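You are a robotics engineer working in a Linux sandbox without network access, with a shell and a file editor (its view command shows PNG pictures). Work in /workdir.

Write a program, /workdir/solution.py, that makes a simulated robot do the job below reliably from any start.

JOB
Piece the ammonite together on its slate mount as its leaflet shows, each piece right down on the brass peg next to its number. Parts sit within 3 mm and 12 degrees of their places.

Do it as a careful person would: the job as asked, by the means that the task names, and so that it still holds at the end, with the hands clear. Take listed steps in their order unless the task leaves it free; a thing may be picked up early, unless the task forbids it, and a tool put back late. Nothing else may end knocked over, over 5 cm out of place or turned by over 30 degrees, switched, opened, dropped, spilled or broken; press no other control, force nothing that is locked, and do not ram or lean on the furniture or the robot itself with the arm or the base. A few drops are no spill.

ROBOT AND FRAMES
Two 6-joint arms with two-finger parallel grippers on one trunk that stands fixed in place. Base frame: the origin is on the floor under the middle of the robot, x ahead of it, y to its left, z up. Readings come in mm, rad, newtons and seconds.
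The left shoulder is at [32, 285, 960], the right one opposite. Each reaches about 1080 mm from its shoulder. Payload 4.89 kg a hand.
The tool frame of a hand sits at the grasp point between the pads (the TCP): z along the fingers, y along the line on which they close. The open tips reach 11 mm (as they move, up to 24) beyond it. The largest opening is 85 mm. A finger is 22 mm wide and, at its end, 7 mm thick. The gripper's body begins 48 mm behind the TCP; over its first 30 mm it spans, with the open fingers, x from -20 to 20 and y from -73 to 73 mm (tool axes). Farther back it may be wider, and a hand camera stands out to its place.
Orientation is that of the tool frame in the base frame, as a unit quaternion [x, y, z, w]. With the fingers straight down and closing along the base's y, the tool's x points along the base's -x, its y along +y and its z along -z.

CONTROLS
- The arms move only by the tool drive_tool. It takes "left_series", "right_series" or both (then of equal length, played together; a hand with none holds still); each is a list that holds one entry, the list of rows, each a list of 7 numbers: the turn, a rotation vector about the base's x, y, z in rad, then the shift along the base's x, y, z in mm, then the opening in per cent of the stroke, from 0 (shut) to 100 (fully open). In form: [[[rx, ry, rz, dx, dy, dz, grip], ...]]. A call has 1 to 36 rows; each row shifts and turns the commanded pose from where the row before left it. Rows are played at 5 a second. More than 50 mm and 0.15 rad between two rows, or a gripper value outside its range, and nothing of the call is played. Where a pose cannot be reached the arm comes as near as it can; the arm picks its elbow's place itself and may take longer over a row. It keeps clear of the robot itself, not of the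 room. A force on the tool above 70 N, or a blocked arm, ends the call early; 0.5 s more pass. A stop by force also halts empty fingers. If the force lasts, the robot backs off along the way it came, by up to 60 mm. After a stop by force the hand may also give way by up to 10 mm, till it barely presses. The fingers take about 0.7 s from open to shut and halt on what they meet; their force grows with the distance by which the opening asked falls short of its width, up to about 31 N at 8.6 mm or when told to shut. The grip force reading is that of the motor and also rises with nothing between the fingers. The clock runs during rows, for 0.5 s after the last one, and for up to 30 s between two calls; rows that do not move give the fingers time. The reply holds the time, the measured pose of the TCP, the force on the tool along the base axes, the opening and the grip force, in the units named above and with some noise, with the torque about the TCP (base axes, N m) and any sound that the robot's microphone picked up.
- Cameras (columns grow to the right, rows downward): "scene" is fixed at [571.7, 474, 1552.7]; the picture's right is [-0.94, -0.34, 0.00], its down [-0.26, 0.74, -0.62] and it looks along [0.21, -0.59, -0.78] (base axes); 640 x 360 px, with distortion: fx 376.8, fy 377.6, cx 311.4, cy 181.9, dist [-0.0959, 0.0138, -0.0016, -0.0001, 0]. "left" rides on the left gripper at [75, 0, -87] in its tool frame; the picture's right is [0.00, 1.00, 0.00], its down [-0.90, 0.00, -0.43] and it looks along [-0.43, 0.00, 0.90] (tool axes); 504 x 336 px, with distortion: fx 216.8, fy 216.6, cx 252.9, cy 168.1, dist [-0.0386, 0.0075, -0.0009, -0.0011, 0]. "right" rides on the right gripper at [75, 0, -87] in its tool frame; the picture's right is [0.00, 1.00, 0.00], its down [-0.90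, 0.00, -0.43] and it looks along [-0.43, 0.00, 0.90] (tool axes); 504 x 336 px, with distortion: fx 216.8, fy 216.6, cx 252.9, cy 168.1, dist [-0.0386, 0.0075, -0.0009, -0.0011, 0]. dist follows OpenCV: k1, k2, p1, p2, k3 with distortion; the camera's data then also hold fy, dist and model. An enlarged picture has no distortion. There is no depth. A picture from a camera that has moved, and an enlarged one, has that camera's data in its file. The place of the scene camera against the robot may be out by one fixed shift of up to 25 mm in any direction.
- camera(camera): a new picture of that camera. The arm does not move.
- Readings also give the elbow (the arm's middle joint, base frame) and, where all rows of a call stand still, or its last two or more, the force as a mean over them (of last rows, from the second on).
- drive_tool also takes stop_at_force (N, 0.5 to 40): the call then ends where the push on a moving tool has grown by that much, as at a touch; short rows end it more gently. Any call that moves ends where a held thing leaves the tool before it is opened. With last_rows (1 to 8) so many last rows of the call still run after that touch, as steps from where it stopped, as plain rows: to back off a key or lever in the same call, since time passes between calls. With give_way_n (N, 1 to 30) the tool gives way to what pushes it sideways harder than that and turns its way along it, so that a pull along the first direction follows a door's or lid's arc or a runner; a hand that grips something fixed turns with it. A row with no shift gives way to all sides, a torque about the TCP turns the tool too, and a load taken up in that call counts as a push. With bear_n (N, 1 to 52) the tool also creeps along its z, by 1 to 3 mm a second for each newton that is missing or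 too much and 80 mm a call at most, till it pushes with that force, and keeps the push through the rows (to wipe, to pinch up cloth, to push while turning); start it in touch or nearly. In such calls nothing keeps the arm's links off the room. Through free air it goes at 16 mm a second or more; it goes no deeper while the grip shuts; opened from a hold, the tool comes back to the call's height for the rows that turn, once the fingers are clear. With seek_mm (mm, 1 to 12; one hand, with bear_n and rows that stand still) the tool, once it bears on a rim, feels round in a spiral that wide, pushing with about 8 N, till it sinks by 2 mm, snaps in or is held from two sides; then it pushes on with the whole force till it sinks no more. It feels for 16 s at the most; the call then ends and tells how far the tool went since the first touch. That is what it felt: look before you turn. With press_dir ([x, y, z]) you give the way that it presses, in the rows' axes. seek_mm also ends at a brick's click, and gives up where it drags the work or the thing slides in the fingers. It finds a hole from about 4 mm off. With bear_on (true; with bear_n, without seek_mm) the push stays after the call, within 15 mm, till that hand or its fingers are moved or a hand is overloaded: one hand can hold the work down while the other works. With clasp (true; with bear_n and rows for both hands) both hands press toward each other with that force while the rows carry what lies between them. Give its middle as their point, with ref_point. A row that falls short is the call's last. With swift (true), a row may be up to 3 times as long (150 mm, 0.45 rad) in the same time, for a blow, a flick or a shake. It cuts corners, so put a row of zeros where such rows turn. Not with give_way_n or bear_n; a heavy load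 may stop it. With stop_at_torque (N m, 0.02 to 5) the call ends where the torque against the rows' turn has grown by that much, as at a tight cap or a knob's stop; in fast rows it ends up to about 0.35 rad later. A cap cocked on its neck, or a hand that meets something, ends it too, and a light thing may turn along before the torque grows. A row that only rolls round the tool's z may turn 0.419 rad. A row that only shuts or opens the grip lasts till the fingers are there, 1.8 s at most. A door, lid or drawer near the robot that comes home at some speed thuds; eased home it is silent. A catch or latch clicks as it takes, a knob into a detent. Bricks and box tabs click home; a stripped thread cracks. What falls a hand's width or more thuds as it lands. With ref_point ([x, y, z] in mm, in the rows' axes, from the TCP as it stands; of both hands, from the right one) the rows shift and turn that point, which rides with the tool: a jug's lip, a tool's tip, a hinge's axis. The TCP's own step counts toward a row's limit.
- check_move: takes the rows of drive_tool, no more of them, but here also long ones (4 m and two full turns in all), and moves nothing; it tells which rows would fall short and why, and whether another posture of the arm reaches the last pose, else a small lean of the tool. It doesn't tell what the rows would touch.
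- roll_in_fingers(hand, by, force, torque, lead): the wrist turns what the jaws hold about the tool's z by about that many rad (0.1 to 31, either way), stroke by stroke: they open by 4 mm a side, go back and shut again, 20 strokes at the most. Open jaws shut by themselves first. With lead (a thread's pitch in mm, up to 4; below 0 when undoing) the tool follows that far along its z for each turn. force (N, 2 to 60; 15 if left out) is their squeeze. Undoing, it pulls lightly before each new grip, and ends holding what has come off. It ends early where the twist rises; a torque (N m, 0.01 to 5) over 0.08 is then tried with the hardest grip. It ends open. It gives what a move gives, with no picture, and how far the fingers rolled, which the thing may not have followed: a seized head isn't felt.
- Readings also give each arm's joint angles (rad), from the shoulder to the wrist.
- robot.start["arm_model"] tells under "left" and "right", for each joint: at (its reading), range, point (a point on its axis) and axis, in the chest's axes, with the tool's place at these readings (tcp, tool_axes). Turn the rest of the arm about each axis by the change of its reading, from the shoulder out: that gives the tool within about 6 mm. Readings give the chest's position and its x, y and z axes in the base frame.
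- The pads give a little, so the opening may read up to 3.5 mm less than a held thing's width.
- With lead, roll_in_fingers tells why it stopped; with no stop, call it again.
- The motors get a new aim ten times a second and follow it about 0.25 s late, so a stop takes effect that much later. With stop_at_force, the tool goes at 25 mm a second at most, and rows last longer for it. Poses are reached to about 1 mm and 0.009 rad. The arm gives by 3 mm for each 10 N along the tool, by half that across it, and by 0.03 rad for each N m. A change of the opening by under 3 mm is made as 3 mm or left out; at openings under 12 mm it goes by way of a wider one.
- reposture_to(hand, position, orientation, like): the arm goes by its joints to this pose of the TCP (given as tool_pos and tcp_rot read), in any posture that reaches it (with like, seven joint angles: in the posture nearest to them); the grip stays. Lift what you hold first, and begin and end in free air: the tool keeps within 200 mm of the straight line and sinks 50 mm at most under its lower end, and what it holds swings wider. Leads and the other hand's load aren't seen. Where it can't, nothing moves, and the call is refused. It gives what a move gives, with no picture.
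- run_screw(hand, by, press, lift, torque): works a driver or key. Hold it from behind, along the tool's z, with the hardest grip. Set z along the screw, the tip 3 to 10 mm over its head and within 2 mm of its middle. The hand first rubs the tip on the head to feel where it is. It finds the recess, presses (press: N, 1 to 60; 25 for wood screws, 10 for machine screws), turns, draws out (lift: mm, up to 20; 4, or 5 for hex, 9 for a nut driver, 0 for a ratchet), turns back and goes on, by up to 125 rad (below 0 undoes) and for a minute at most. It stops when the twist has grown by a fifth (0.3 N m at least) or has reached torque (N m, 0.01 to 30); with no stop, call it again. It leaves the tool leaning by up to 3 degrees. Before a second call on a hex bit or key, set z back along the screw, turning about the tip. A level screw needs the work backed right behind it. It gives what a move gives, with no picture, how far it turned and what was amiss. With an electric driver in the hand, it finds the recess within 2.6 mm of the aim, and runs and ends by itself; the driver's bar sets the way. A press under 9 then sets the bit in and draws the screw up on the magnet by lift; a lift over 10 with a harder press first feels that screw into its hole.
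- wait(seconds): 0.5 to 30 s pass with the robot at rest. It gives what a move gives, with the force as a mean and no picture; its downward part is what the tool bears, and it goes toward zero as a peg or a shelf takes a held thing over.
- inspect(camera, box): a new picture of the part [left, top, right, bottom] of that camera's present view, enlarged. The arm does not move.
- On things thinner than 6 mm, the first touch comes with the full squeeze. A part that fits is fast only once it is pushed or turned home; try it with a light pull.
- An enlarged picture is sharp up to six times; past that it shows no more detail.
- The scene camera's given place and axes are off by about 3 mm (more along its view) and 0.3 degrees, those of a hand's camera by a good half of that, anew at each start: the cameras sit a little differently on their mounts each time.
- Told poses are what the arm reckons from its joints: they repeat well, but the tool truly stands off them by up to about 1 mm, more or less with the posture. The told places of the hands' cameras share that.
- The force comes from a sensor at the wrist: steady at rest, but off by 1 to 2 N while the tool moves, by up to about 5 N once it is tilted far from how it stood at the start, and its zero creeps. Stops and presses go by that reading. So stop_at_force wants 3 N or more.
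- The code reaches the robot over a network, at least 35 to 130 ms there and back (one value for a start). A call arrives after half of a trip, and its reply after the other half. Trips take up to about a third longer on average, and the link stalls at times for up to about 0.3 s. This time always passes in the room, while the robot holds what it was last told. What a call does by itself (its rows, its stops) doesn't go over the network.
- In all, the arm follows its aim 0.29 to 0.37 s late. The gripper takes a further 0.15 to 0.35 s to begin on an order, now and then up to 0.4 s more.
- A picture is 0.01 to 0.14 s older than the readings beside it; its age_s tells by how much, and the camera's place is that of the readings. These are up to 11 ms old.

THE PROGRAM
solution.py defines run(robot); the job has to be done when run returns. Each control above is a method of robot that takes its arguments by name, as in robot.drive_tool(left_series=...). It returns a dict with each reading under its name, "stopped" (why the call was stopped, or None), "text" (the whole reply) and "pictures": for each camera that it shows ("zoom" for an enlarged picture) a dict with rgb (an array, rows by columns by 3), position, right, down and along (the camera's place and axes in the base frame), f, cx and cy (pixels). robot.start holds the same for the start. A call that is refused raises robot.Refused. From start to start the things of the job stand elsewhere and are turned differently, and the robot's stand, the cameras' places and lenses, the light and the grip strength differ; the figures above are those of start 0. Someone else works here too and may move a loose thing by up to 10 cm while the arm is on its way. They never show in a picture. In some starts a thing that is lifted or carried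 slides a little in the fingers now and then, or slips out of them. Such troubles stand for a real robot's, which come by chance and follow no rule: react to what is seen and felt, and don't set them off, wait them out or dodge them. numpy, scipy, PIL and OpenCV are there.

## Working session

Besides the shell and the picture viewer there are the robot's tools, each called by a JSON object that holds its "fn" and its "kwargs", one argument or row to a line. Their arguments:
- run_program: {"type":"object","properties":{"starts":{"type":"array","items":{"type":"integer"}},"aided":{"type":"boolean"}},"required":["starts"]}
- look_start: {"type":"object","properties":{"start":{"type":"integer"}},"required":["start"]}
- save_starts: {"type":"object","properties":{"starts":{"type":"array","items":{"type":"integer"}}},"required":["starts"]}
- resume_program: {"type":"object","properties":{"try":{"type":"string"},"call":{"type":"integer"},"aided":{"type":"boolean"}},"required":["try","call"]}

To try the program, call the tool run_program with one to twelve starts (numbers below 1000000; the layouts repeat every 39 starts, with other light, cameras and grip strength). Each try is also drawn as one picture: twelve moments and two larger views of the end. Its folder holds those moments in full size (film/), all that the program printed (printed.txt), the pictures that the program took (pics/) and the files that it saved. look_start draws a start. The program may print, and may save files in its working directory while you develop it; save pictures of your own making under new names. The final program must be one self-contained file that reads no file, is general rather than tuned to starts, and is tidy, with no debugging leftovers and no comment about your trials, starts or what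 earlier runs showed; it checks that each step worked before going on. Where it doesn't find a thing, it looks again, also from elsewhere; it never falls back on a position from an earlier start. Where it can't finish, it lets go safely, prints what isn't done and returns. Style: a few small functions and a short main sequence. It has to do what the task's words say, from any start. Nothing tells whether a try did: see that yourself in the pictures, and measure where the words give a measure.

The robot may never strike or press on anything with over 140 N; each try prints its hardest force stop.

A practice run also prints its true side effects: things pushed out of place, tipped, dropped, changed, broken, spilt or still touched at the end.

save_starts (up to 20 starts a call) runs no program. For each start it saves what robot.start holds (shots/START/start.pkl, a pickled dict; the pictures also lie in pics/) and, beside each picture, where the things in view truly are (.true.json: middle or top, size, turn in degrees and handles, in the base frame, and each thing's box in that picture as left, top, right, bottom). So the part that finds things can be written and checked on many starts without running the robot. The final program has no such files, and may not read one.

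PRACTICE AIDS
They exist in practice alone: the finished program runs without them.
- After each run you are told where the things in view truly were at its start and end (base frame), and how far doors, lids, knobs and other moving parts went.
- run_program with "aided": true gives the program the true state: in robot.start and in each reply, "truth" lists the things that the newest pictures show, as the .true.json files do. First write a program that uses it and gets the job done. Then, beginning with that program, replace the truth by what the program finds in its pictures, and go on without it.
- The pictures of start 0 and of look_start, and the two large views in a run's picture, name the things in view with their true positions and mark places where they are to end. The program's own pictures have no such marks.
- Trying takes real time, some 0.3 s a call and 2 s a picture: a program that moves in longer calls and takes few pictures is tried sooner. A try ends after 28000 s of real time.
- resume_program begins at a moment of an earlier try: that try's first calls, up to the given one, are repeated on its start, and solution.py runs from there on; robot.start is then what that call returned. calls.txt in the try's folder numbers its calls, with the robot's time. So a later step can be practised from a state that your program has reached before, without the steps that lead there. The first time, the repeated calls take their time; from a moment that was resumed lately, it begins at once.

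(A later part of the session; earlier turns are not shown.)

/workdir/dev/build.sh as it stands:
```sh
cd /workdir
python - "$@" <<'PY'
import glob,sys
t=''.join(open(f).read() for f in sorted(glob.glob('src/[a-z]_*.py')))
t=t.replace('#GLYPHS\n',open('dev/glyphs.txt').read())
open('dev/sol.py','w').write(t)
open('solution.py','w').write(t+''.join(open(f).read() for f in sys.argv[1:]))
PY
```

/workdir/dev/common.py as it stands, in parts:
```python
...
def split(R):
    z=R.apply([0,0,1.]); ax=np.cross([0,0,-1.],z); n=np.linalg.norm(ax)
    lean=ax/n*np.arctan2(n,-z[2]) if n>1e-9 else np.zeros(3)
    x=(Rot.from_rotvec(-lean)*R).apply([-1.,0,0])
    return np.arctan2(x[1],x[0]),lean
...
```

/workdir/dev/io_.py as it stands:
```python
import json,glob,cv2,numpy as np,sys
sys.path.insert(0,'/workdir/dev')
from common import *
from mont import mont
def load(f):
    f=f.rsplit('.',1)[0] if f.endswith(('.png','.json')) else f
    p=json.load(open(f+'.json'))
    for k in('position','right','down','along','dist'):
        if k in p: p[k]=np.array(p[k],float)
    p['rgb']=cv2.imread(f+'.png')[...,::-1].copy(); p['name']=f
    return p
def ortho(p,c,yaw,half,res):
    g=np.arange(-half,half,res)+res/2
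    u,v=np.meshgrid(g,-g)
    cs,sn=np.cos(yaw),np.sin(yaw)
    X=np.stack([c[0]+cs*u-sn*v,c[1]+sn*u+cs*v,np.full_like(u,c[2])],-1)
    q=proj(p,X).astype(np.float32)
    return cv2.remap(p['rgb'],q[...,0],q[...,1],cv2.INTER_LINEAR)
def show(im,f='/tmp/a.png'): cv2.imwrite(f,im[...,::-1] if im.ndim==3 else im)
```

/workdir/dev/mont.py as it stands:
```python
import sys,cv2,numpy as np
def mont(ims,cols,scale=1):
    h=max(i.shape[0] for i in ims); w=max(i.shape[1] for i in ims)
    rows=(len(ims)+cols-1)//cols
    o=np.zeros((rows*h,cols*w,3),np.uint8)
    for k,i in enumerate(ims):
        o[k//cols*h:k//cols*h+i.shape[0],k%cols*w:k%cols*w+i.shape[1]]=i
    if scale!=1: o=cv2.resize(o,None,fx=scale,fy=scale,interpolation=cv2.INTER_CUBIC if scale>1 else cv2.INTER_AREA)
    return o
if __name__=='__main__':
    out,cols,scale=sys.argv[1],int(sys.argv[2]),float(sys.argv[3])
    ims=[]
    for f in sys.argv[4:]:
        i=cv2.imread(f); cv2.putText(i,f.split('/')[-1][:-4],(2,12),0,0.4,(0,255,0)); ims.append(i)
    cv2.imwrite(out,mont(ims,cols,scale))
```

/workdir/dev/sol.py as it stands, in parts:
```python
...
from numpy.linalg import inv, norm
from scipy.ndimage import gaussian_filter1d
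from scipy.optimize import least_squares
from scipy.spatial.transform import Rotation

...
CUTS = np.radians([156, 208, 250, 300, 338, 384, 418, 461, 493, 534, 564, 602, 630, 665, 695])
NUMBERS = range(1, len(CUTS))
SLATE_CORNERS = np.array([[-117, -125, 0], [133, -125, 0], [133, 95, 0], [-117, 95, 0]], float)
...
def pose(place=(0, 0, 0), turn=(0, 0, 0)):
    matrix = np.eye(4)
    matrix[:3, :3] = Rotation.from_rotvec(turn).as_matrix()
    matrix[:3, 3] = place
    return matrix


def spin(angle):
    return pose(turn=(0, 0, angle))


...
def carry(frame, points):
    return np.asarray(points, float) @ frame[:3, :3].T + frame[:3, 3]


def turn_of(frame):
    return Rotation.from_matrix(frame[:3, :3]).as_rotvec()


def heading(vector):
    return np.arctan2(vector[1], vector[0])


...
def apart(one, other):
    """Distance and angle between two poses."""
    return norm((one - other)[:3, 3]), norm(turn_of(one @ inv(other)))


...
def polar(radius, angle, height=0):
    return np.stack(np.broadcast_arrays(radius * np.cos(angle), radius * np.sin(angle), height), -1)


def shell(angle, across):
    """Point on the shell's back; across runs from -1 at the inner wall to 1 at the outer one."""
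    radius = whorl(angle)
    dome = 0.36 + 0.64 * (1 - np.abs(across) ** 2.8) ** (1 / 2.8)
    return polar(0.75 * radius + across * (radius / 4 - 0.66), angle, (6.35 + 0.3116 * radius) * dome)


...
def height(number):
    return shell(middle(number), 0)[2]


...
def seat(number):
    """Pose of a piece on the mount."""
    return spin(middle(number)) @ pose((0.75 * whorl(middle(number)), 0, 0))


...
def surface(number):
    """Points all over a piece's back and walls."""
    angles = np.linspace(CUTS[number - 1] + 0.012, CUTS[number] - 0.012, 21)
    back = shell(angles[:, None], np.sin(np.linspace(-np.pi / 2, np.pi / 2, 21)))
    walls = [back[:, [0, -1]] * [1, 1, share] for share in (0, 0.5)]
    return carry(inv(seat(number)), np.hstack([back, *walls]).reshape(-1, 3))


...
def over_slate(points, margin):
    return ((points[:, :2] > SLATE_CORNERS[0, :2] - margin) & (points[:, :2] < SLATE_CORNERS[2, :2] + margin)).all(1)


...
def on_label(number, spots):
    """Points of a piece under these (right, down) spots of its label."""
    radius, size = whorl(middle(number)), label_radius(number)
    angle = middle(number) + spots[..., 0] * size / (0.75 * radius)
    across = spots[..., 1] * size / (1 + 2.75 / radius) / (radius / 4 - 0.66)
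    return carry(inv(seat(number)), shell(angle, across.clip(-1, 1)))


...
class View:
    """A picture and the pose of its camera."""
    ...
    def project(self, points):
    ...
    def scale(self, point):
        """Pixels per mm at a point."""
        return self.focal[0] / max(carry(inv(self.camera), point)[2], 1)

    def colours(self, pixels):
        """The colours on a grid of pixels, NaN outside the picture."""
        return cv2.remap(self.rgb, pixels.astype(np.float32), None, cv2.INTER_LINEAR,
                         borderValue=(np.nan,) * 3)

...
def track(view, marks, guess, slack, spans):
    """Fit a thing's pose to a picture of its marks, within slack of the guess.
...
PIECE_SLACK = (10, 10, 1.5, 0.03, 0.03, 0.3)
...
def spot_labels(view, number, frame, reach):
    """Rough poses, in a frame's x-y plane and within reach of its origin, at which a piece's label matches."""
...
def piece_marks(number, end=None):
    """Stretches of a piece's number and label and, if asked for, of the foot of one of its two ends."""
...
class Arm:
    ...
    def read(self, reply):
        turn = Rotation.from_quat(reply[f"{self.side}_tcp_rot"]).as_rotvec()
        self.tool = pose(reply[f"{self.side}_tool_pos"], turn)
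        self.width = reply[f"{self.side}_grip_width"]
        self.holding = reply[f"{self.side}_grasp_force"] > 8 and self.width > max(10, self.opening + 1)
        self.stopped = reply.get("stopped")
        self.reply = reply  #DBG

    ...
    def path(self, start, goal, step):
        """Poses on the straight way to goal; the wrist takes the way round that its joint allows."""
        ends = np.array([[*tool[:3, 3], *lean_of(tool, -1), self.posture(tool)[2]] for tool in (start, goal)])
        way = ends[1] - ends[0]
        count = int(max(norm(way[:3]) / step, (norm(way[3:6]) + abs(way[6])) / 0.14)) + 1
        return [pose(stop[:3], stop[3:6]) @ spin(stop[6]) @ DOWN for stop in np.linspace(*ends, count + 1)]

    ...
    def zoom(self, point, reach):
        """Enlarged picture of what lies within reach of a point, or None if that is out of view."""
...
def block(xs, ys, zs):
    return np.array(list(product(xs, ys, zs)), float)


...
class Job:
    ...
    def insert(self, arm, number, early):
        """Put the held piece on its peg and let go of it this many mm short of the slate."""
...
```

View /tmp/m.png

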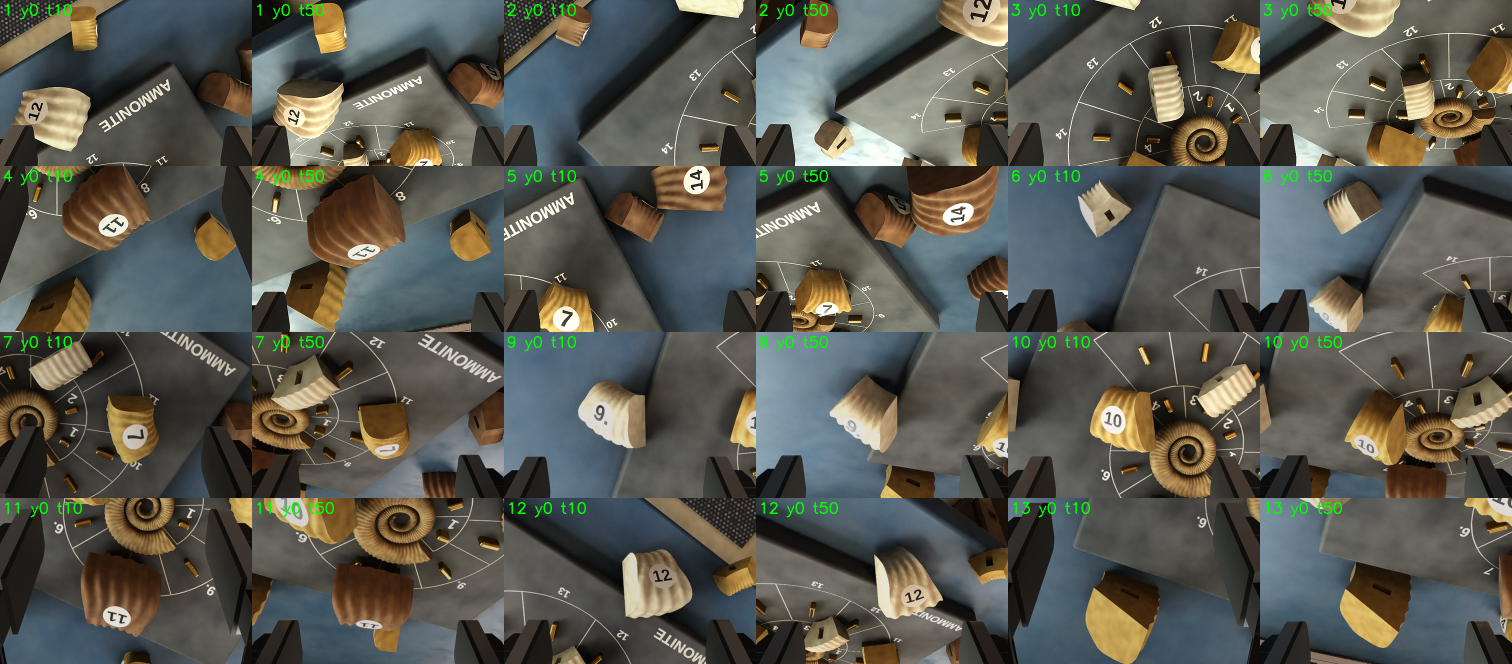

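```bash
cd /workdir && sed -n 44,50p runs/013_start25/printed.txt | cut -c1-150; awk '$2>329 && $2<356' runs/013_start25/calls.txt; ls runs/013_start25/pics | awk -F_ '$1>195 && $1<225' | grep png | tr '\n' ' '
```

```text
  carry at 56
  in hand [-0.02 -0.01 -0.03] [ 0.   0.  -0.1] 32.8 [0.1, -0.4, -1.0]
DROP 7 [721.  68. 759.] -33
plan 8 left 0.0(p-0 c0 y-6 l0.40 e0 w35) None 329.1
  exact [-0.1 -0.3 -0.2] [794.  206.8 740.2] [ 0.2  0.2 -0. ]
X 8 piece 8 is not seen in the fingers
plan 9 right 0.0(p-0 c0 y-6 l0.40 e0 w38) None 353.7
182 329.1 s drive_tool
183 330.8 s drive_tool
184 335.4 s drive_tool
185 339.9 s drive_tool
186 339.9 s inspect
187 343.5 s drive_tool
188 343.6 s inspect
189 346.1 s drive_tool
190 348.0 s drive_tool
191 349.7 s drive_tool
192 349.8 s inspect
193 351.6 s drive_tool
194 353.7 s drive_tool
195 355.4 s drive_tool
197_zoom.png 202_zoom.png 205_zoom.png 209_zoom.png 214_zoom.png 221_zoom.png 224_zoom.png 
```

```bash
cd /workdir && n=$(awk '$1<=192 && $4=="inspect"' runs/013_start25/calls.txt | wc -l); ls runs/013_start25/pics/*zoom.png | sed -n "$((n-2)),$((n+1))p" > /tmp/l.txt; cat /tmp/l.txt; python dev/mont.py /tmp/m.png 4 0.7 $(cat /tmp/l.txt)
```

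```text
runs/013_start25/pics/221_zoom.png
runs/013_start25/pics/224_zoom.png
runs/013_start25/pics/228_zoom.png
runs/013_start25/pics/235_zoom.png
```

View /tmp/m.png

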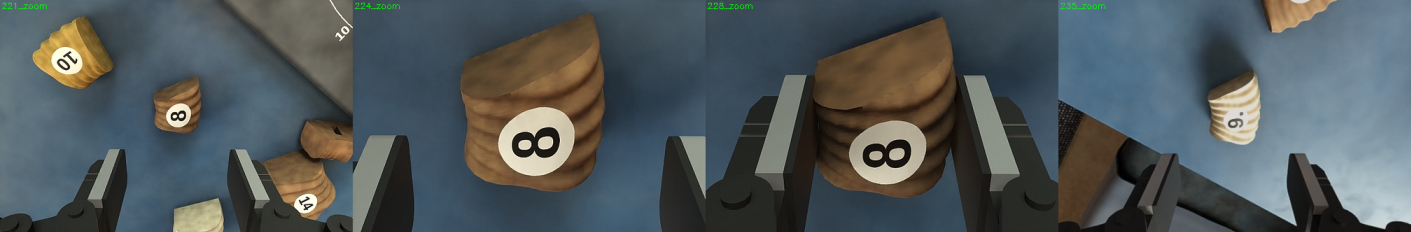

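```bash
cd /workdir && cat > dev/t9.py <<'EOF'
import sys; sys.path.insert(0,'dev')
from io_ import load
from sol import *
v=View(load('runs/013_start25/pics/228_zoom.png'),pose((-1.71,.2,.15)))
g=pose((794,206.8,746),(0,0,np.radians(-133)))
for n in NUMBERS:
    m=piece_marks(n)
    for q in spot_labels(v,n,g,14):
        for f in (0,np.pi):
            p,(a,b)=track(v,m,q@spin(f),PIECE_SLACK,(1.5,1,.6,.5))
            print(n,round(np.degrees(heading((inv(g)@q@spin(f))[:3,0]))),a,len(m[0][0]),b,len(m[1][0]),(inv(g)@p)[:3,3].round(1),np.degrees(turn_of(inv(g)@p)).round())
EOF
python dev/t9.py
```

```text
1 -100 14 59 6 40 [-14.2  13.5   2.4] [  -1.   -2. -105.]
1 80 7 59 5 40 [-15.2  11.3  -1. ] [ 0.  0. 92.]
1 -10 5 59 1 40 [ 2.3  5.1 -0. ] [ 0.  0. -5.]
1 170 5 59 1 40 [2.4 5.3 0.7] [  -0.   -2. -178.]
1 -140 5 59 5 40 [ 11.4 -14.7   0.2] [  -0.   -1. -139.]
1 40 5 59 6 40 [ 11.3 -14.7   1.9] [-1. -0. 35.]
1 20 9 59 0 40 [13.9 -8.  -1.5] [0. 0. 9.]
1 -160 9 59 1 40 [13.8 -7.2 -0.7] [  0.  -1. 176.]
2 -140 11 72 3 40 [ 6.   6.6 -0.2] [  -0.    0. -108.]
2 40 10 72 2 40 [ 7.3  6.3 -0.1] [ 1. -0. 74.]
4 -10 18 68 23 40 [ 3.5 -1.9  5.1] [-5. -4. -4.]
4 170 8 68 27 40 [ 2.1 -4.5  1.9] [  1.   8. 164.]
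4 20 4 68 5 40 [  8.7 -12.2   0.7] [ 0.  2. 12.]
4 -160 9 68 6 40 [  9.  -14.   -2.1] [  -1.    6. -153.]
4 -150 14 68 3 40 [-5.7  7.  -1.3] [   2.    3. -138.]
4 30 7 68 3 40 [-5.8  5.5 -0.5] [-1. -2. 26.]
5 0 44 77 40 40 [1.6 1.  4.8] [ 1. -0. -1.]
5 180 16 77 19 40 [ 1.6 -0.3  2.4] [  0.  -2. 175.]
6 0 52 87 3 40 [1.7 3.1 5.3] [-3.  1.  1.]
6 180 9 87 19 40 [ 3.  -1.2  0.7] [ -5.   2. 165.]
7 10 10 55 1 40 [ 1.5  9.7 -0.7] [ 1. -0.  5.]
7 -170 7 55 3 40 [-1.  10.8 -0. ] [  -1.    0. -169.]
7 110 8 55 2 40 [-11.9  16.5   2.2] [ -1.   1. 110.]
7 -70 6 55 5 40 [-11.8  14.5   0.3] [  0.  -0. -61.]
7 20 20 55 21 40 [1.  1.5 5.1] [-6.  3. 24.]
7 -160 15 55 27 40 [3.4 0.8 1. ] [ -6.   0. 179.]
8 0 82 82 40 40 [ 1.5 -0.  -0.6] [-0. -0. -1.]
8 180 43 82 23 40 [3.7 4.4 1.2] [   8.    9. -175.]
9 180 52 85 4 40 [ 1.4 -0.6  0.1] [   0.    0. -176.]
9 0 13 85 5 40 [1.1 0.2 1.6] [-1.  0.  1.]
10 -100 43 97 6 40 [-1.8  7.2  0.7] [  -1.    8. -109.]
10 80 17 97 15 40 [0.2 3.2 0.5] [-1.  2. 84.]
```

```bash
cd /workdir && cat > dev/t10.py <<'EOF'
import sys,glob,cv2,numpy as np
sys.path.insert(0,'dev')
from mont import mont
ims=[]
for s in range(29):
    for c in ('left','right'):
        pass
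fs=[]
for r in ('004_start0','006_start19','008_start10','008_start16','008_start23','008_start3','012_start5','012_start25'):
    l=sorted(glob.glob(f'runs/{r}/pics/*zoom.png')) or sorted(glob.glob(f'runs/{r}/pics/*.png'))
    print(r,len(l))
    fs+=[l[i] for i in (3,8) if i<len(l)]
for f in fs:
    im=cv2.resize(cv2.imread(f),(504,336)); b,g,r=cv2.GaussianBlur(im.astype(np.float32),(0,0),1).transpose(2,0,1)
    w=(r-b)/(r+g+b+30)
    v=cv2.applyColorMap(np.clip(128+w*600,0,255).astype(np.uint8),cv2.COLORMAP_TURBO)
    ims+=[im,v]
cv2.imwrite('/tmp/m.png',mont(ims,6,0.5))
EOF
python dev/t10.py
```

```text
004_start0 28
006_start19 106
008_start10 10
008_start16 10
008_start23 10
008_start3 10
012_start5 205
012_start25 161
```

View /tmp/m.png

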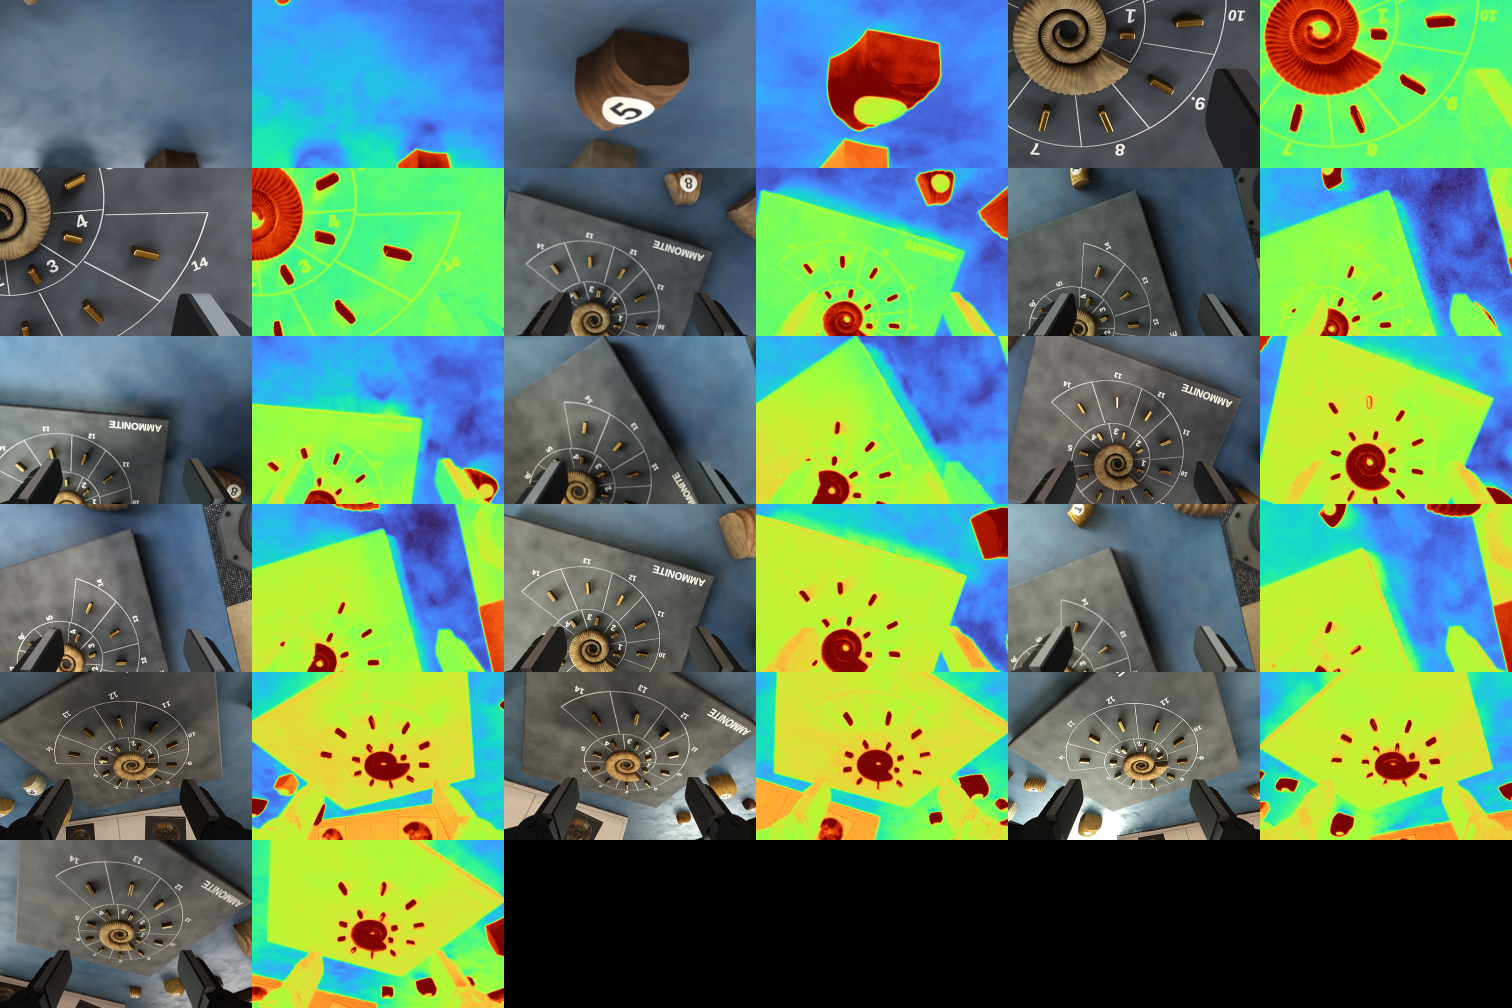

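```bash
cd /workdir && cat > src/b_see2.py <<'EOF'


# ---------------------------------------------------------------- finding a piece that has tipped over

def warmth(colours):
    return (colours[..., 0] - colours[..., 2]) / (colours.sum(-1) + 30)


def paint(image, view, points, value):
    """Fill the outline that a body with these points has in a view."""
    return cv2.fillConvexPoly(image, cv2.convexHull((view.project(points) * 8).astype(np.int32)), value, shift=3)


def stray_stone(view, neutral, bodies):
    """For each pixel: 1 if it shows stone, -1 if not, and 0 if one of the known bodies may be in the way."""
    stone = binary_fill_holes(cv2.GaussianBlur(warmth(view.rgb), (0, 0), 1) > neutral + 0.035)
    evidence = np.where(stone, 1, -1).astype(np.float32)
    for points in bodies:
        paint(evidence, view, points, 0)
    return evidence


def spot_stray(views, evidence, number, places):
    """Which of these places shows a piece-sized lump of stone in all views, and how clearly."""
    scores = []
    for view, image in zip(views, evidence):
        size = 0.35 * height(number) * view.scale(places.mean(0))
        lumps = cv2.GaussianBlur(image, (0, 0), size) - cv2.GaussianBlur(image.clip(0, 1), (0, 0), 4 * size)
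        scores.append(map_coordinates(lumps, view.project(places).T[::-1], order=1))
    score = np.mean(scores, 0)
    return places[score.argmax()], score.max()


def fit_outline(views, evidence, number, centre):
    """The pose, turned any way, in which a piece covers the most stone and the least else."""
    body = surface(number)[ConvexHull(surface(number)).vertices] * [1, 1, 0.97]
    centring = pose((0, 0, -0.43 * height(number)))

    def misfit(trial, guess):
        points = carry(guess @ pose(trial[:3], trial[3:] / height(number) * 2) @ centring, body)
        return -sum(cv2.mean(image, mask)[0] * cv2.countNonZero(mask) for view, image in zip(views, evidence)
                    for mask in [paint(np.zeros(image.shape, np.uint8), view, points, 1)])

    guesses = [pose(centre, turn) for turn in Rotation.random(1200, random_state=0).as_rotvec()]
    for keep, steps, size in ((40, 60, 3), (10, 200, 2), (3, 300, 1)):
        guesses = sorted(guesses, key=lambda guess: misfit(np.zeros(6), guess))[:keep]
        for index, guess in enumerate(guesses):
            options = {"maxfev": steps, "initial_simplex": size * np.eye(7, 6)}
            best = minimize(misfit, np.zeros(6), (guess,), method="Nelder-Mead", options=options).x
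            guesses[index] = guess @ pose(best[:3], best[3:] / height(number) * 2)
    guesses.sort(key=lambda guess: misfit(np.zeros(6), guess))
    print("  outline", [(round(misfit(np.zeros(6), g)), round(np.degrees(apart(g, guesses[0])[1]))) for g in guesses])  #DBG
    return guesses[0] @ centring
EOF
mv src/b_see2.py src/b_stray.py
python - <<'EOF'
p='/workdir/src/a_kit.py'; t=open(p).read()
t=t.replace("from scipy.ndimage import gaussian_filter1d\nfrom scipy.optimize import least_squares\n","from scipy.ndimage import binary_fill_holes, gaussian_filter1d, map_coordinates\nfrom scipy.optimize import least_squares, minimize\nfrom scipy.sparse.csgraph import dijkstra\nfrom scipy.spatial import ConvexHull\n")
open(p,'w').write(t)
EOF
bash dev/build.sh
cat > dev/t11.py <<'EOF'
import sys,pickle,time; sys.path.insert(0,'dev')
from sol import *
from mont import mont
M,at,shots=pickle.load(open('runs/013_start25/drops.pkl','rb'))
truth={1:(585,77,750),2:(589,-71,751),3:(718,12,770),4:(896,80,752),5:(683,150,754),6:(690,-165,755),7:(723,76,775),9:(802,-137,765),10:(767,-42,779),11:(832,28,780),12:(625,23,767),13:(908,-58,762)}
def mk(s):
    v=View.__new__(View); v.rgb=s[3].astype(np.float32); v.camera=v.told=s[4]; v.focal=s[5]; v.centre=s[6]; v.lens=np.zeros(5); return v
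core=shell(np.linspace(CUTS[0]-2*np.pi,CUTS[0],40)[:,None],np.linspace(-1,1,7))*[1,1,.62]
core=np.vstack([core.reshape(-1,3),core.reshape(-1,3)*[1,1,0]])
pegs=[carry(M@seat(n),block((-6,6),(-2.5,2.5),(0,7))) for n in NUMBERS]
ims=[]; out={}
for k in at:
    views=[mk(s) for s in shots if s[0]==k]; t=time.time()
    bodies=[carry(M,core)]+pegs+[carry(pose((674,193,740),(0,0,1.4)),surface(14))]
    ev=[stray_stone(v,0.025,bodies) for v in views]
    places=np.array(truth[k])+block(np.arange(-15,16,2),np.arange(-15,16,2),np.arange(-10,11,2))
    c,sc=spot_stray(views,ev,k,places)
    if not over_slate(carry(inv(M),c[None]),0)[0]: ev=[stray_stone(v,0.025,bodies+[carry(M,SLATE_CORNERS)]) for v in views]
    p=out[k]=fit_outline(views,ev,k,c)
    print(k,c-truth[k],round(sc,2),'low',carry(p,surface(k))[:,2].min().round(1),'z axis',p[:3,2].round(2),'up in piece',p[2,:3].round(2),'%.0fs'%(time.time()-t),flush=True)
    for v in views:
        im=v.rgb[...,::-1].astype(np.uint8).copy()
        s=surface(k).reshape(21,25,3)
        for line,col in((s[0,[21,*range(21),22,21]],(0,255,0)),(s[-1,[21,*range(21),22,21]],(0,0,255)),(s[:,21],(255,255,0)),(s[:,22],(255,0,255)),(on_label(k,polar(1,np.linspace(0,6.3,20))[:,:2]),(255,0,0))):
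            cv2.polylines(im,[v.project(carry(p,line)).astype(np.int32)],False,col,1,cv2.LINE_AA)
        x,y=v.project(c).astype(int); r=int(v.scale(c)*height(k)*1.1); im=cv2.copyMakeBorder(im,300,300,300,300,0)
        ims.append(cv2.resize(im[max(0,y+300-r):y+300+r,max(0,x+300-r):x+300+r],(160,160)) if -100<x<600 and -100<y<450 else np.zeros((160,160,3),np.uint8))
cv2.imwrite('/tmp/m.png',mont(ims,12,0.85)); pickle.dump(out,open('dev/strays.pkl','wb'))
EOF
python dev/t11.py
```

```text
  outline [(-27629, 0), (-25992, 178), (-25981, 178)]
1 [-5. -1.  0.] 0.44 low 738.9 z axis [ 0.43  0.84 -0.32] up in piece [-0.94  0.13 -0.32] 4s
  outline [(-23607, 0), (-23607, 1), (-23594, 0)]
2 [-5. -1.  0.] 0.47 low 739.3 z axis [ 0.84  0.4  -0.36] up in piece [-0.92  0.17 -0.36] 4s
  outline [(-35988, 0), (-35971, 1), (-35947, 79)]
3 [-3.  1. -4.] 0.45 low 753.4 z axis [0.45 0.86 0.24] up in piece [ 0.96 -0.17  0.24] 4s
  outline [(-28091, 0), (-28088, 0), (-28085, 0)]
4 [-1.  3.  2.] 0.51 low 738.7 z axis [ 0.33 -0.94  0.01] up in piece [0.34 0.94 0.01] 4s
  outline [(-38600, 0), (-38600, 1), (-38593, 1)]
5 [-1. -3. -2.] 0.5 low 739.2 z axis [-0.62  0.77 -0.15] up in piece [-0.98  0.11 -0.15] 4s
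  outline [(-18695, 0), (-18683, 1), (-17993, 124)]
6 [-3.  5.  2.] 0.24 low 739.1 z axis [-0.36 -0.72 -0.59] up in piece [-0.8   0.1  -0.59] 4s
  outline [(-61690, 0), (-61655, 4), (-61647, 3)]
7 [ 1.  3. -6.] 0.52 low 758.4 z axis [0.05 0.25 0.97] up in piece [ 0.11 -0.23  0.97] 5s
  outline [(-24173, 0), (-24153, 1), (-24123, 1)]
9 [-7.  9. -2.] 0.18 low 736.9 z axis [-0.96  0.2  -0.2 ] up in piece [ 0.96  0.19 -0.2 ] 5s
  outline [(-62443, 0), (-62442, 4), (-62272, 83)]
10 [-7.  5. -8.] 0.41 low 752.9 z axis [0.05 0.44 0.9 ] up in piece [ 0.3  -0.33  0.9 ] 5s
  outline [(-100270, 0), (-100251, 1), (-100219, 1)]
11 [-5.  3. -8.] 0.52 low 758.1 z axis [0.23 0.04 0.97] up in piece [ 0.23 -0.05  0.97] 5s
  outline [(-45776, 0), (-45731, 1), (-43275, 154)]
12 [-3.  5.  8.] 0.14 low 740.3 z axis [-0.54 -0.04  0.84] up in piece [ 0.36 -0.4   0.84] 5s
  outline [(-114938, 0), (-114909, 0), (-114900, 0)]
13 [-1.  3.  0.] 0.57 low 740.2 z axis [1.  0.1 0. ] up in piece [0.31 0.95 0.  ] 5s
```

View /tmp/m.png

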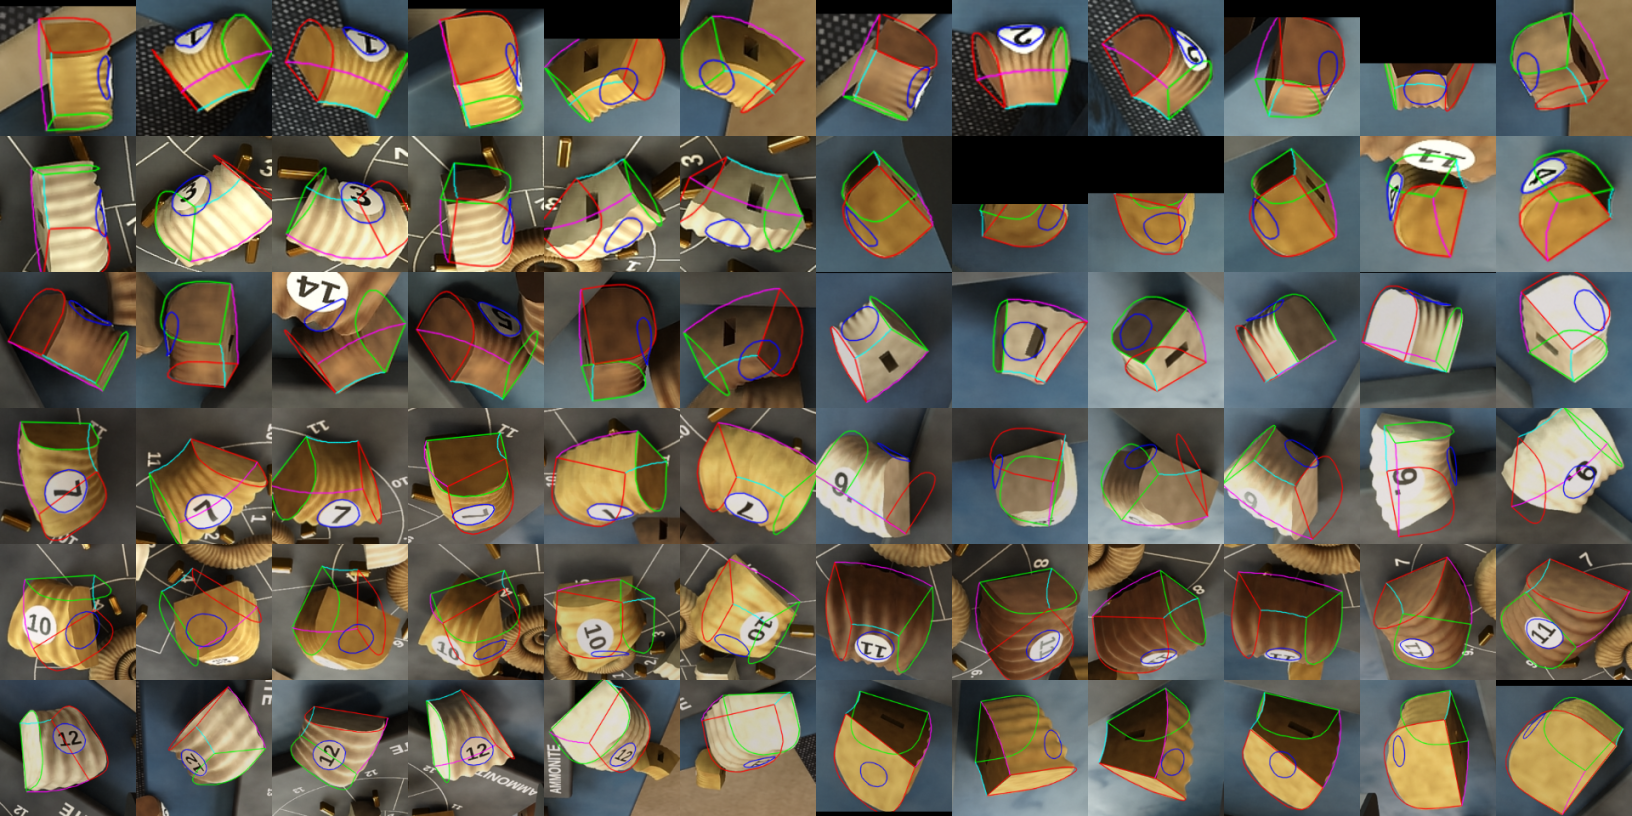

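```bash
cd /workdir && cat > src/b_stray.py <<'EOF'


# ---------------------------------------------------------------- finding a piece that has tipped over

def warmth(colours):
    return (colours[..., 0] - colours[..., 2]) / (colours.sum(-1) + 30)


def paint(image, view, points, value):
    """Fill the outline that a body with these points has in a view."""
    return cv2.fillConvexPoly(image, cv2.convexHull((view.project(points) * 8).astype(np.int32)), value, shift=3)


def stray_stone(view, slate_warmth, bodies):
    """For each pixel, how much it speaks for a stray piece; nothing where a known body is in the way."""
    warmer = cv2.GaussianBlur(warmth(view.rgb), (0, 0), 1) - slate_warmth
    bright = cv2.medianBlur(view.rgb[..., 0], 5) > 190
    evidence = np.select([warmer > 0.03, warmer < -0.04, bright], [1, -1, 0.5], -0.4).astype(np.float32)
    for points in bodies:
        paint(evidence, view, points, 0)
    return evidence


def spot_stray(views, evidence, number, places):
    """Which of these places shows a piece-sized lump of stone in all views, and how clearly."""
    scores = []
    for view, image in zip(views, evidence):
        size = 0.35 * height(number) * view.scale(places.mean(0))
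        lumps = cv2.GaussianBlur(image, (0, 0), size) - cv2.GaussianBlur(image.clip(0, 1), (0, 0), 4 * size)
        scores.append(map_coordinates(lumps, view.project(places).T[::-1], order=1))
    score = np.mean(scores, 0)
    return places[score.argmax()], score.max()


def fit_outline(views, evidence, number, centre):
    """The pose, turned any way, in which a piece covers the most stone and the least else."""
    centring = pose((0, 0, -0.43 * height(number)))
    body = carry(centring, surface(number)[ConvexHull(surface(number)).vertices] * [1, 1, 0.97])

    def misfit(piece):
        masks = (paint(np.zeros(view.rgb.shape[:2], np.uint8), view, carry(piece, body), 1) for view in views)
        return -sum(cv2.mean(image, mask)[0] * cv2.countNonZero(mask) for image, mask in zip(evidence, masks))

    def polish(piece, steps, size):
        def moved(trial):
            return piece @ pose(trial[:3], trial[3:] * 2 / height(number))
        options = {"maxfev": steps, "initial_simplex": size * np.eye(7, 6)}
        return moved(minimize(lambda trial: misfit(moved(trial)), np.zeros(6), method="Nelder-Mead", options=options).x)

    found = []
    for seed in range(3):
        pieces = [pose(centre, turn) for turn in Rotation.random(1000, random_state=seed).as_rotvec()]
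        for keep, steps, size in ((30, 70, 4), (8, 200, 2), (2, 300, 1)):
            pieces = [polish(piece, steps, size) for piece in sorted(pieces, key=misfit)[:keep]]
        found = sorted(found + pieces, key=misfit)
        centre = found[0][:3, 3]
    print("  outline", [(round(misfit(g)), round(np.degrees(apart(g, found[0])[1]))) for g in found])  #DBG
    return found[0] @ centring
EOF
sed -i 's/from scipy.ndimage import binary_fill_holes, /from scipy.ndimage import /' src/a_kit.py; sed -i '/if not over_slate/d' dev/t11.py; bash dev/build.sh; python dev/t11.py
```

```text
  outline [(-28825, 0), (-28821, 1), (-28821, 0), (-28799, 2), (-28734, 8), (-28704, 9)]
1 [-5. -1. -2.] 0.48 low 739.2 z axis [ 0.43  0.88 -0.19] up in piece [-0.97  0.13 -0.19] 11s
  outline [(-25165, 0), (-25164, 1), (-25164, 0), (-25158, 1), (-25157, 1), (-25145, 3)]
2 [-5. -1. -2.] 0.52 low 739.3 z axis [ 0.86  0.42 -0.3 ] up in piece [-0.94  0.15 -0.3 ] 11s
  outline [(-35639, 0), (-35638, 1), (-35633, 2), (-35621, 1), (-35619, 2), (-35609, 2)]
3 [-3. -1. -4.] 0.46 low 759.5 z axis [-0.   -0.02  1.  ] up in piece [-0.02 -0.01  1.  ] 11s
  outline [(-29010, 0), (-29009, 0), (-29009, 0), (-29009, 0), (-29008, 0), (-29006, 0)]
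4 [-1.  3.  2.] 0.54 low 739.0 z axis [ 0.34 -0.94  0.  ] up in piece [0.33 0.94 0.  ] 10s
  outline [(-39814, 0), (-39803, 0), (-39802, 0), (-39800, 1), (-39797, 0), (-39794, 0)]
5 [-1. -3. -2.] 0.51 low 739.3 z axis [-0.61  0.78 -0.16] up in piece [-0.98  0.12 -0.16] 12s
  outline [(-35710, 0), (-35705, 0), (-35702, 0), (-35698, 0), (-35694, 1), (-35686, 1)]
6 [ 1.  3. -2.] 0.45 low 739.5 z axis [-0.35 -0.73 -0.59] up in piece [-0.8   0.13 -0.59] 12s
  outline [(-61421, 0), (-61405, 1), (-61398, 2), (-61391, 1), (-61390, 1), (-61360, 1)]
7 [ -1.   5. -10.] 0.53 low 757.7 z axis [0.02 0.27 0.96] up in piece [ 0.16 -0.22  0.96] 12s
  outline [(-61544, 0), (-61541, 2), (-61538, 1), (-61538, 1), (-61538, 0), (-61536, 3)]
9 [-3.  9. -2.] 0.53 low 742.8 z axis [-0.02 -0.36  0.93] up in piece [-0.07 -0.35  0.93] 12s
  outline [(-63477, 0), (-63463, 1), (-63462, 1), (-63456, 1), (-62483, 160), (-62265, 178)]
10 [ -7.   3. -10.] 0.42 low 760.5 z axis [-0.86 -0.49  0.14] up in piece [ 0.18 -0.97  0.14] 12s
  outline [(-102314, 0), (-102303, 1), (-102301, 1), (-102298, 0), (-102296, 0), (-102296, 1)]
11 [-3.  1. -8.] 0.53 low 758.3 z axis [0.24 0.02 0.97] up in piece [ 0.23 -0.08  0.97] 12s
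  outline [(-80725, 0), (-80711, 1), (-80709, 1), (-80708, 0), (-80705, 1), (-80695, 1)]
12 [ 5.  1. -2.] 0.39 low 740.1 z axis [-0.53 -0.02  0.84] up in piece [ 0.35 -0.4   0.84] 12s
  outline [(-116221, 0), (-116218, 0), (-116215, 0), (-116209, 0), (-116198, 0), (-116187, 0)]
13 [-3.  3.  0.] 0.57 low 740.4 z axis [ 1.    0.09 -0.  ] up in piece [ 0.3   0.95 -0.  ] 13s
```

View /tmp/m.png

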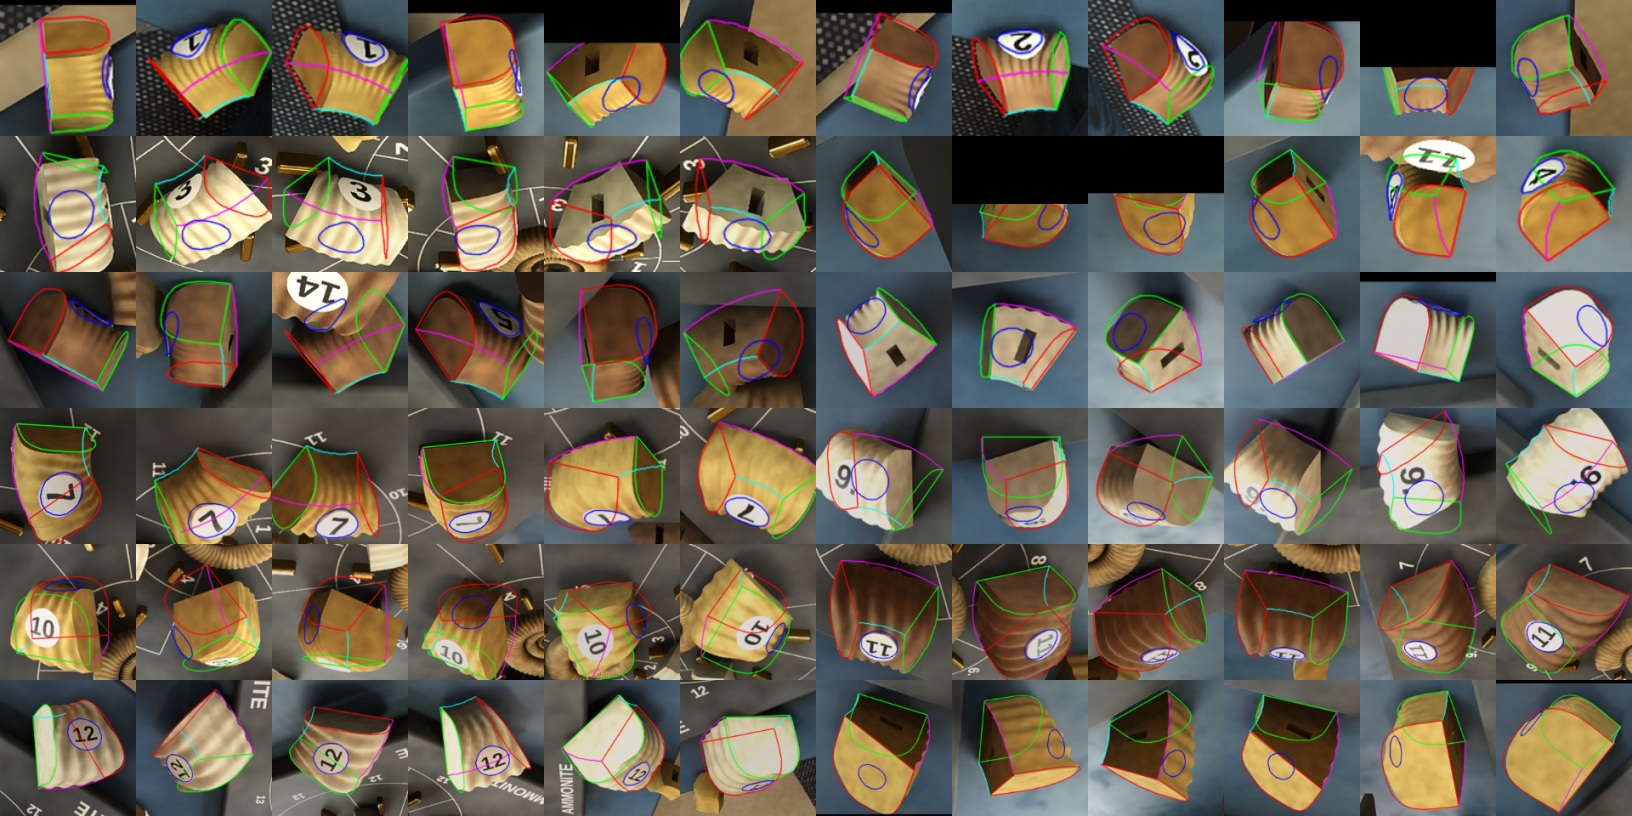

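```bash
cd /workdir && cat > dev/t12.py <<'EOF'
exec(open('dev/t11.py').read().split("ims=[]")[0])
ims=[]
for k in (3,9,10):
    for s in [s for s in shots if s[0]==k][:3]:
        v=mk(s); w=cv2.GaussianBlur(warmth(v.rgb),(0,0),1)-0.025
        ims+=[s[3][...,::-1],cv2.applyColorMap(np.clip(128+w*1000,0,255).astype(np.uint8),cv2.COLORMAP_TURBO),np.repeat(((stray_stone(v,.025,[carry(M,core)]+pegs)+1)*127).astype(np.uint8)[...,None],3,2)]
cv2.imwrite('/tmp/m.png',mont(ims,6,0.5))
EOF
python dev/t12.py
```

```text
(no output)
```

View /tmp/m.png

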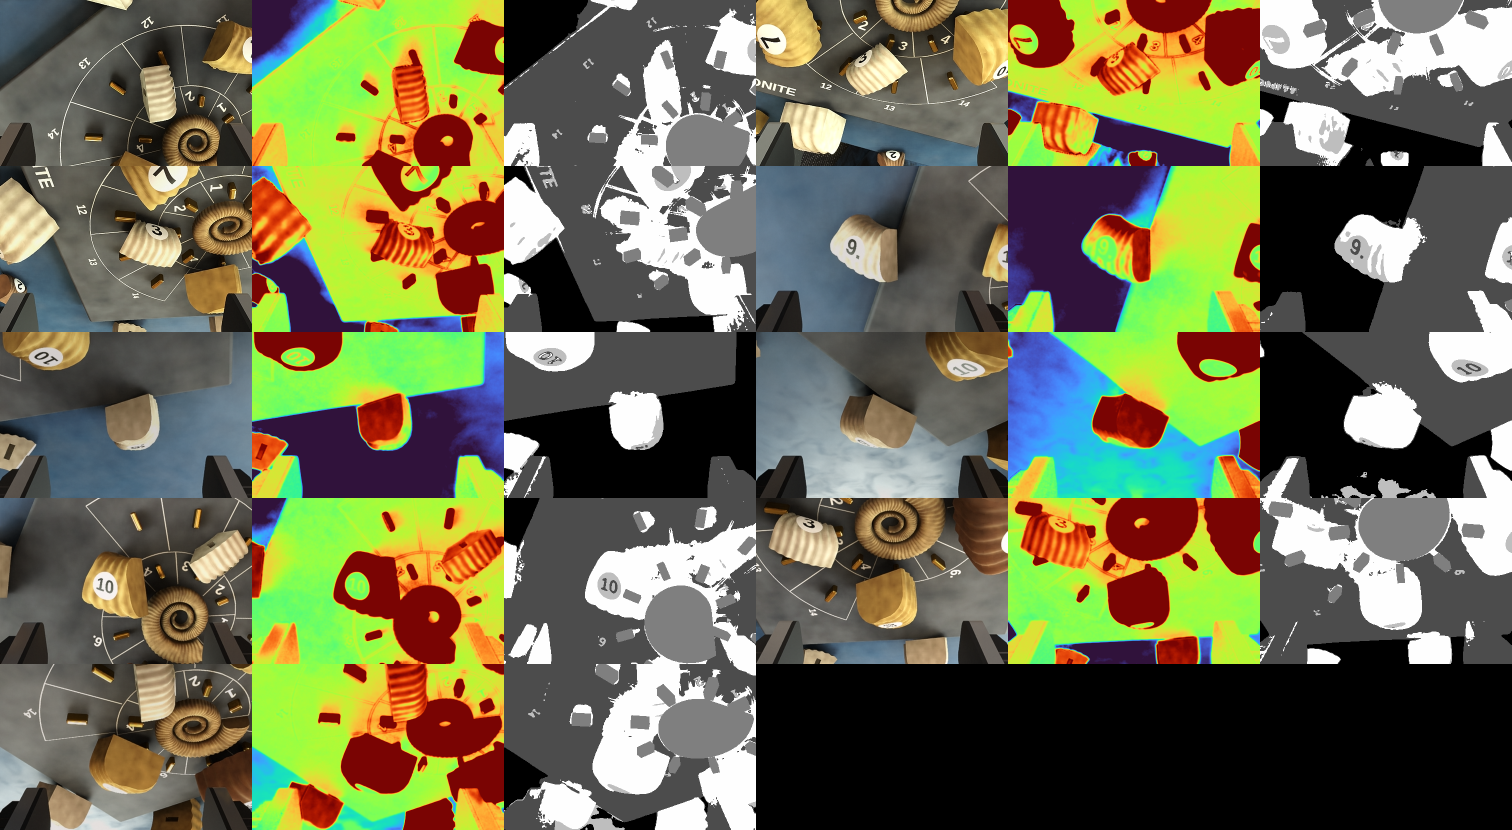

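```bash
cd /workdir && python - <<'EOF'
p='src/b_stray.py'; t=open(p).read()
old=t[t.index('    warmer = cv2'):t.index('    for points in bodies')]
new='''    colours = cv2.medianBlur(view.rgb, 3)
    warmer, light = warmth(colours) - slate_warmth, colours.sum(2) + 30
    evidence = np.select([warmer > 0.015 + 15 / light, warmer < -0.04, light > 560], [1, -1, 0.5], -0.5).astype(np.float32)
'''
t=t.replace(old,new); open(p,'w').write(t)
EOF
bash dev/build.sh; python dev/t11.py
```

```text
  outline [(-27414, 0), (-27414, 1), (-27410, 1), (-27400, 1), (-27381, 1), (-27342, 3)]
1 [-5. -1. -2.] 0.48 low 739.0 z axis [ 0.43  0.89 -0.18] up in piece [-0.97  0.13 -0.18] 12s
  outline [(-23972, 0), (-23968, 3), (-23962, 0), (-23962, 0), (-23960, 0), (-23949, 3)]
2 [-5. -1. -2.] 0.51 low 739.0 z axis [ 0.84  0.43 -0.34] up in piece [-0.93  0.17 -0.34] 12s
  outline [(-30442, 0), (-30440, 0), (-30432, 0), (-30432, 0), (-30428, 0), (-30423, 1)]
3 [-3. -1.  0.] 0.47 low 757.7 z axis [ 0.43  0.89 -0.11] up in piece [ 0.99 -0.09 -0.11] 12s
  outline [(-27096, 0), (-27090, 0), (-27090, 0), (-27087, 0), (-27081, 0), (-27074, 0)]
4 [-1.  3.  2.] 0.53 low 738.6 z axis [ 0.33 -0.94  0.02] up in piece [0.35 0.93 0.02] 12s
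  outline [(-35144, 0), (-35142, 0), (-35134, 0), (-35126, 1), (-35124, 1), (-35124, 1)]
5 [-1. -3.  0.] 0.5 low 738.9 z axis [-0.62  0.77 -0.13] up in piece [-0.98  0.14 -0.13] 12s
  outline [(-33551, 0), (-33545, 1), (-33545, 0), (-33544, 0), (-33538, 0), (-33528, 0)]
6 [1. 3. 0.] 0.44 low 739.6 z axis [-0.34 -0.74 -0.58] up in piece [-0.8   0.14 -0.58] 12s
  outline [(-57650, 0), (-57646, 0), (-57642, 0), (-57640, 0), (-57636, 0), (-57631, 1)]
7 [ 1. -1. -4.] 0.53 low 758.4 z axis [0.07 0.26 0.96] up in piece [ 0.1  -0.25  0.96] 12s
  outline [(-56087, 0), (-56086, 0), (-56084, 1), (-56072, 1), (-56070, 0), (-56062, 0)]
9 [-1.  5. -2.] 0.47 low 740.3 z axis [ 0.03 -0.46  0.89] up in piece [0.01 0.46 0.89] 13s
  outline [(-60798, 0), (-60796, 0), (-60794, 0), (-60794, 0), (-60794, 0), (-60792, 0)]
10 [-1.  1. -4.] 0.41 low 758.4 z axis [ 0.05 -0.42  0.91] up in piece [0.11 0.4  0.91] 13s
  outline [(-97589, 0), (-97573, 1), (-97566, 1), (-97566, 1), (-97563, 1), (-97562, 1)]
11 [-1. -1. -6.] 0.56 low 758.1 z axis [0.25 0.01 0.97] up in piece [ 0.24 -0.08  0.97] 13s
  outline [(-69162, 0), (-69150, 0), (-69136, 1), (-69136, 1), (-69133, 0), (-69127, 1)]
12 [3. 3. 2.] 0.37 low 740.6 z axis [-0.53 -0.02  0.85] up in piece [ 0.35 -0.4   0.85] 13s
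  outline [(-113295, 0), (-113282, 0), (-113276, 0), (-113270, 0), (-113259, 0), (-113258, 0)]
13 [-1.  3.  0.] 0.58 low 740.3 z axis [1.   0.1  0.01] up in piece [0.3  0.95 0.01] 14s
```

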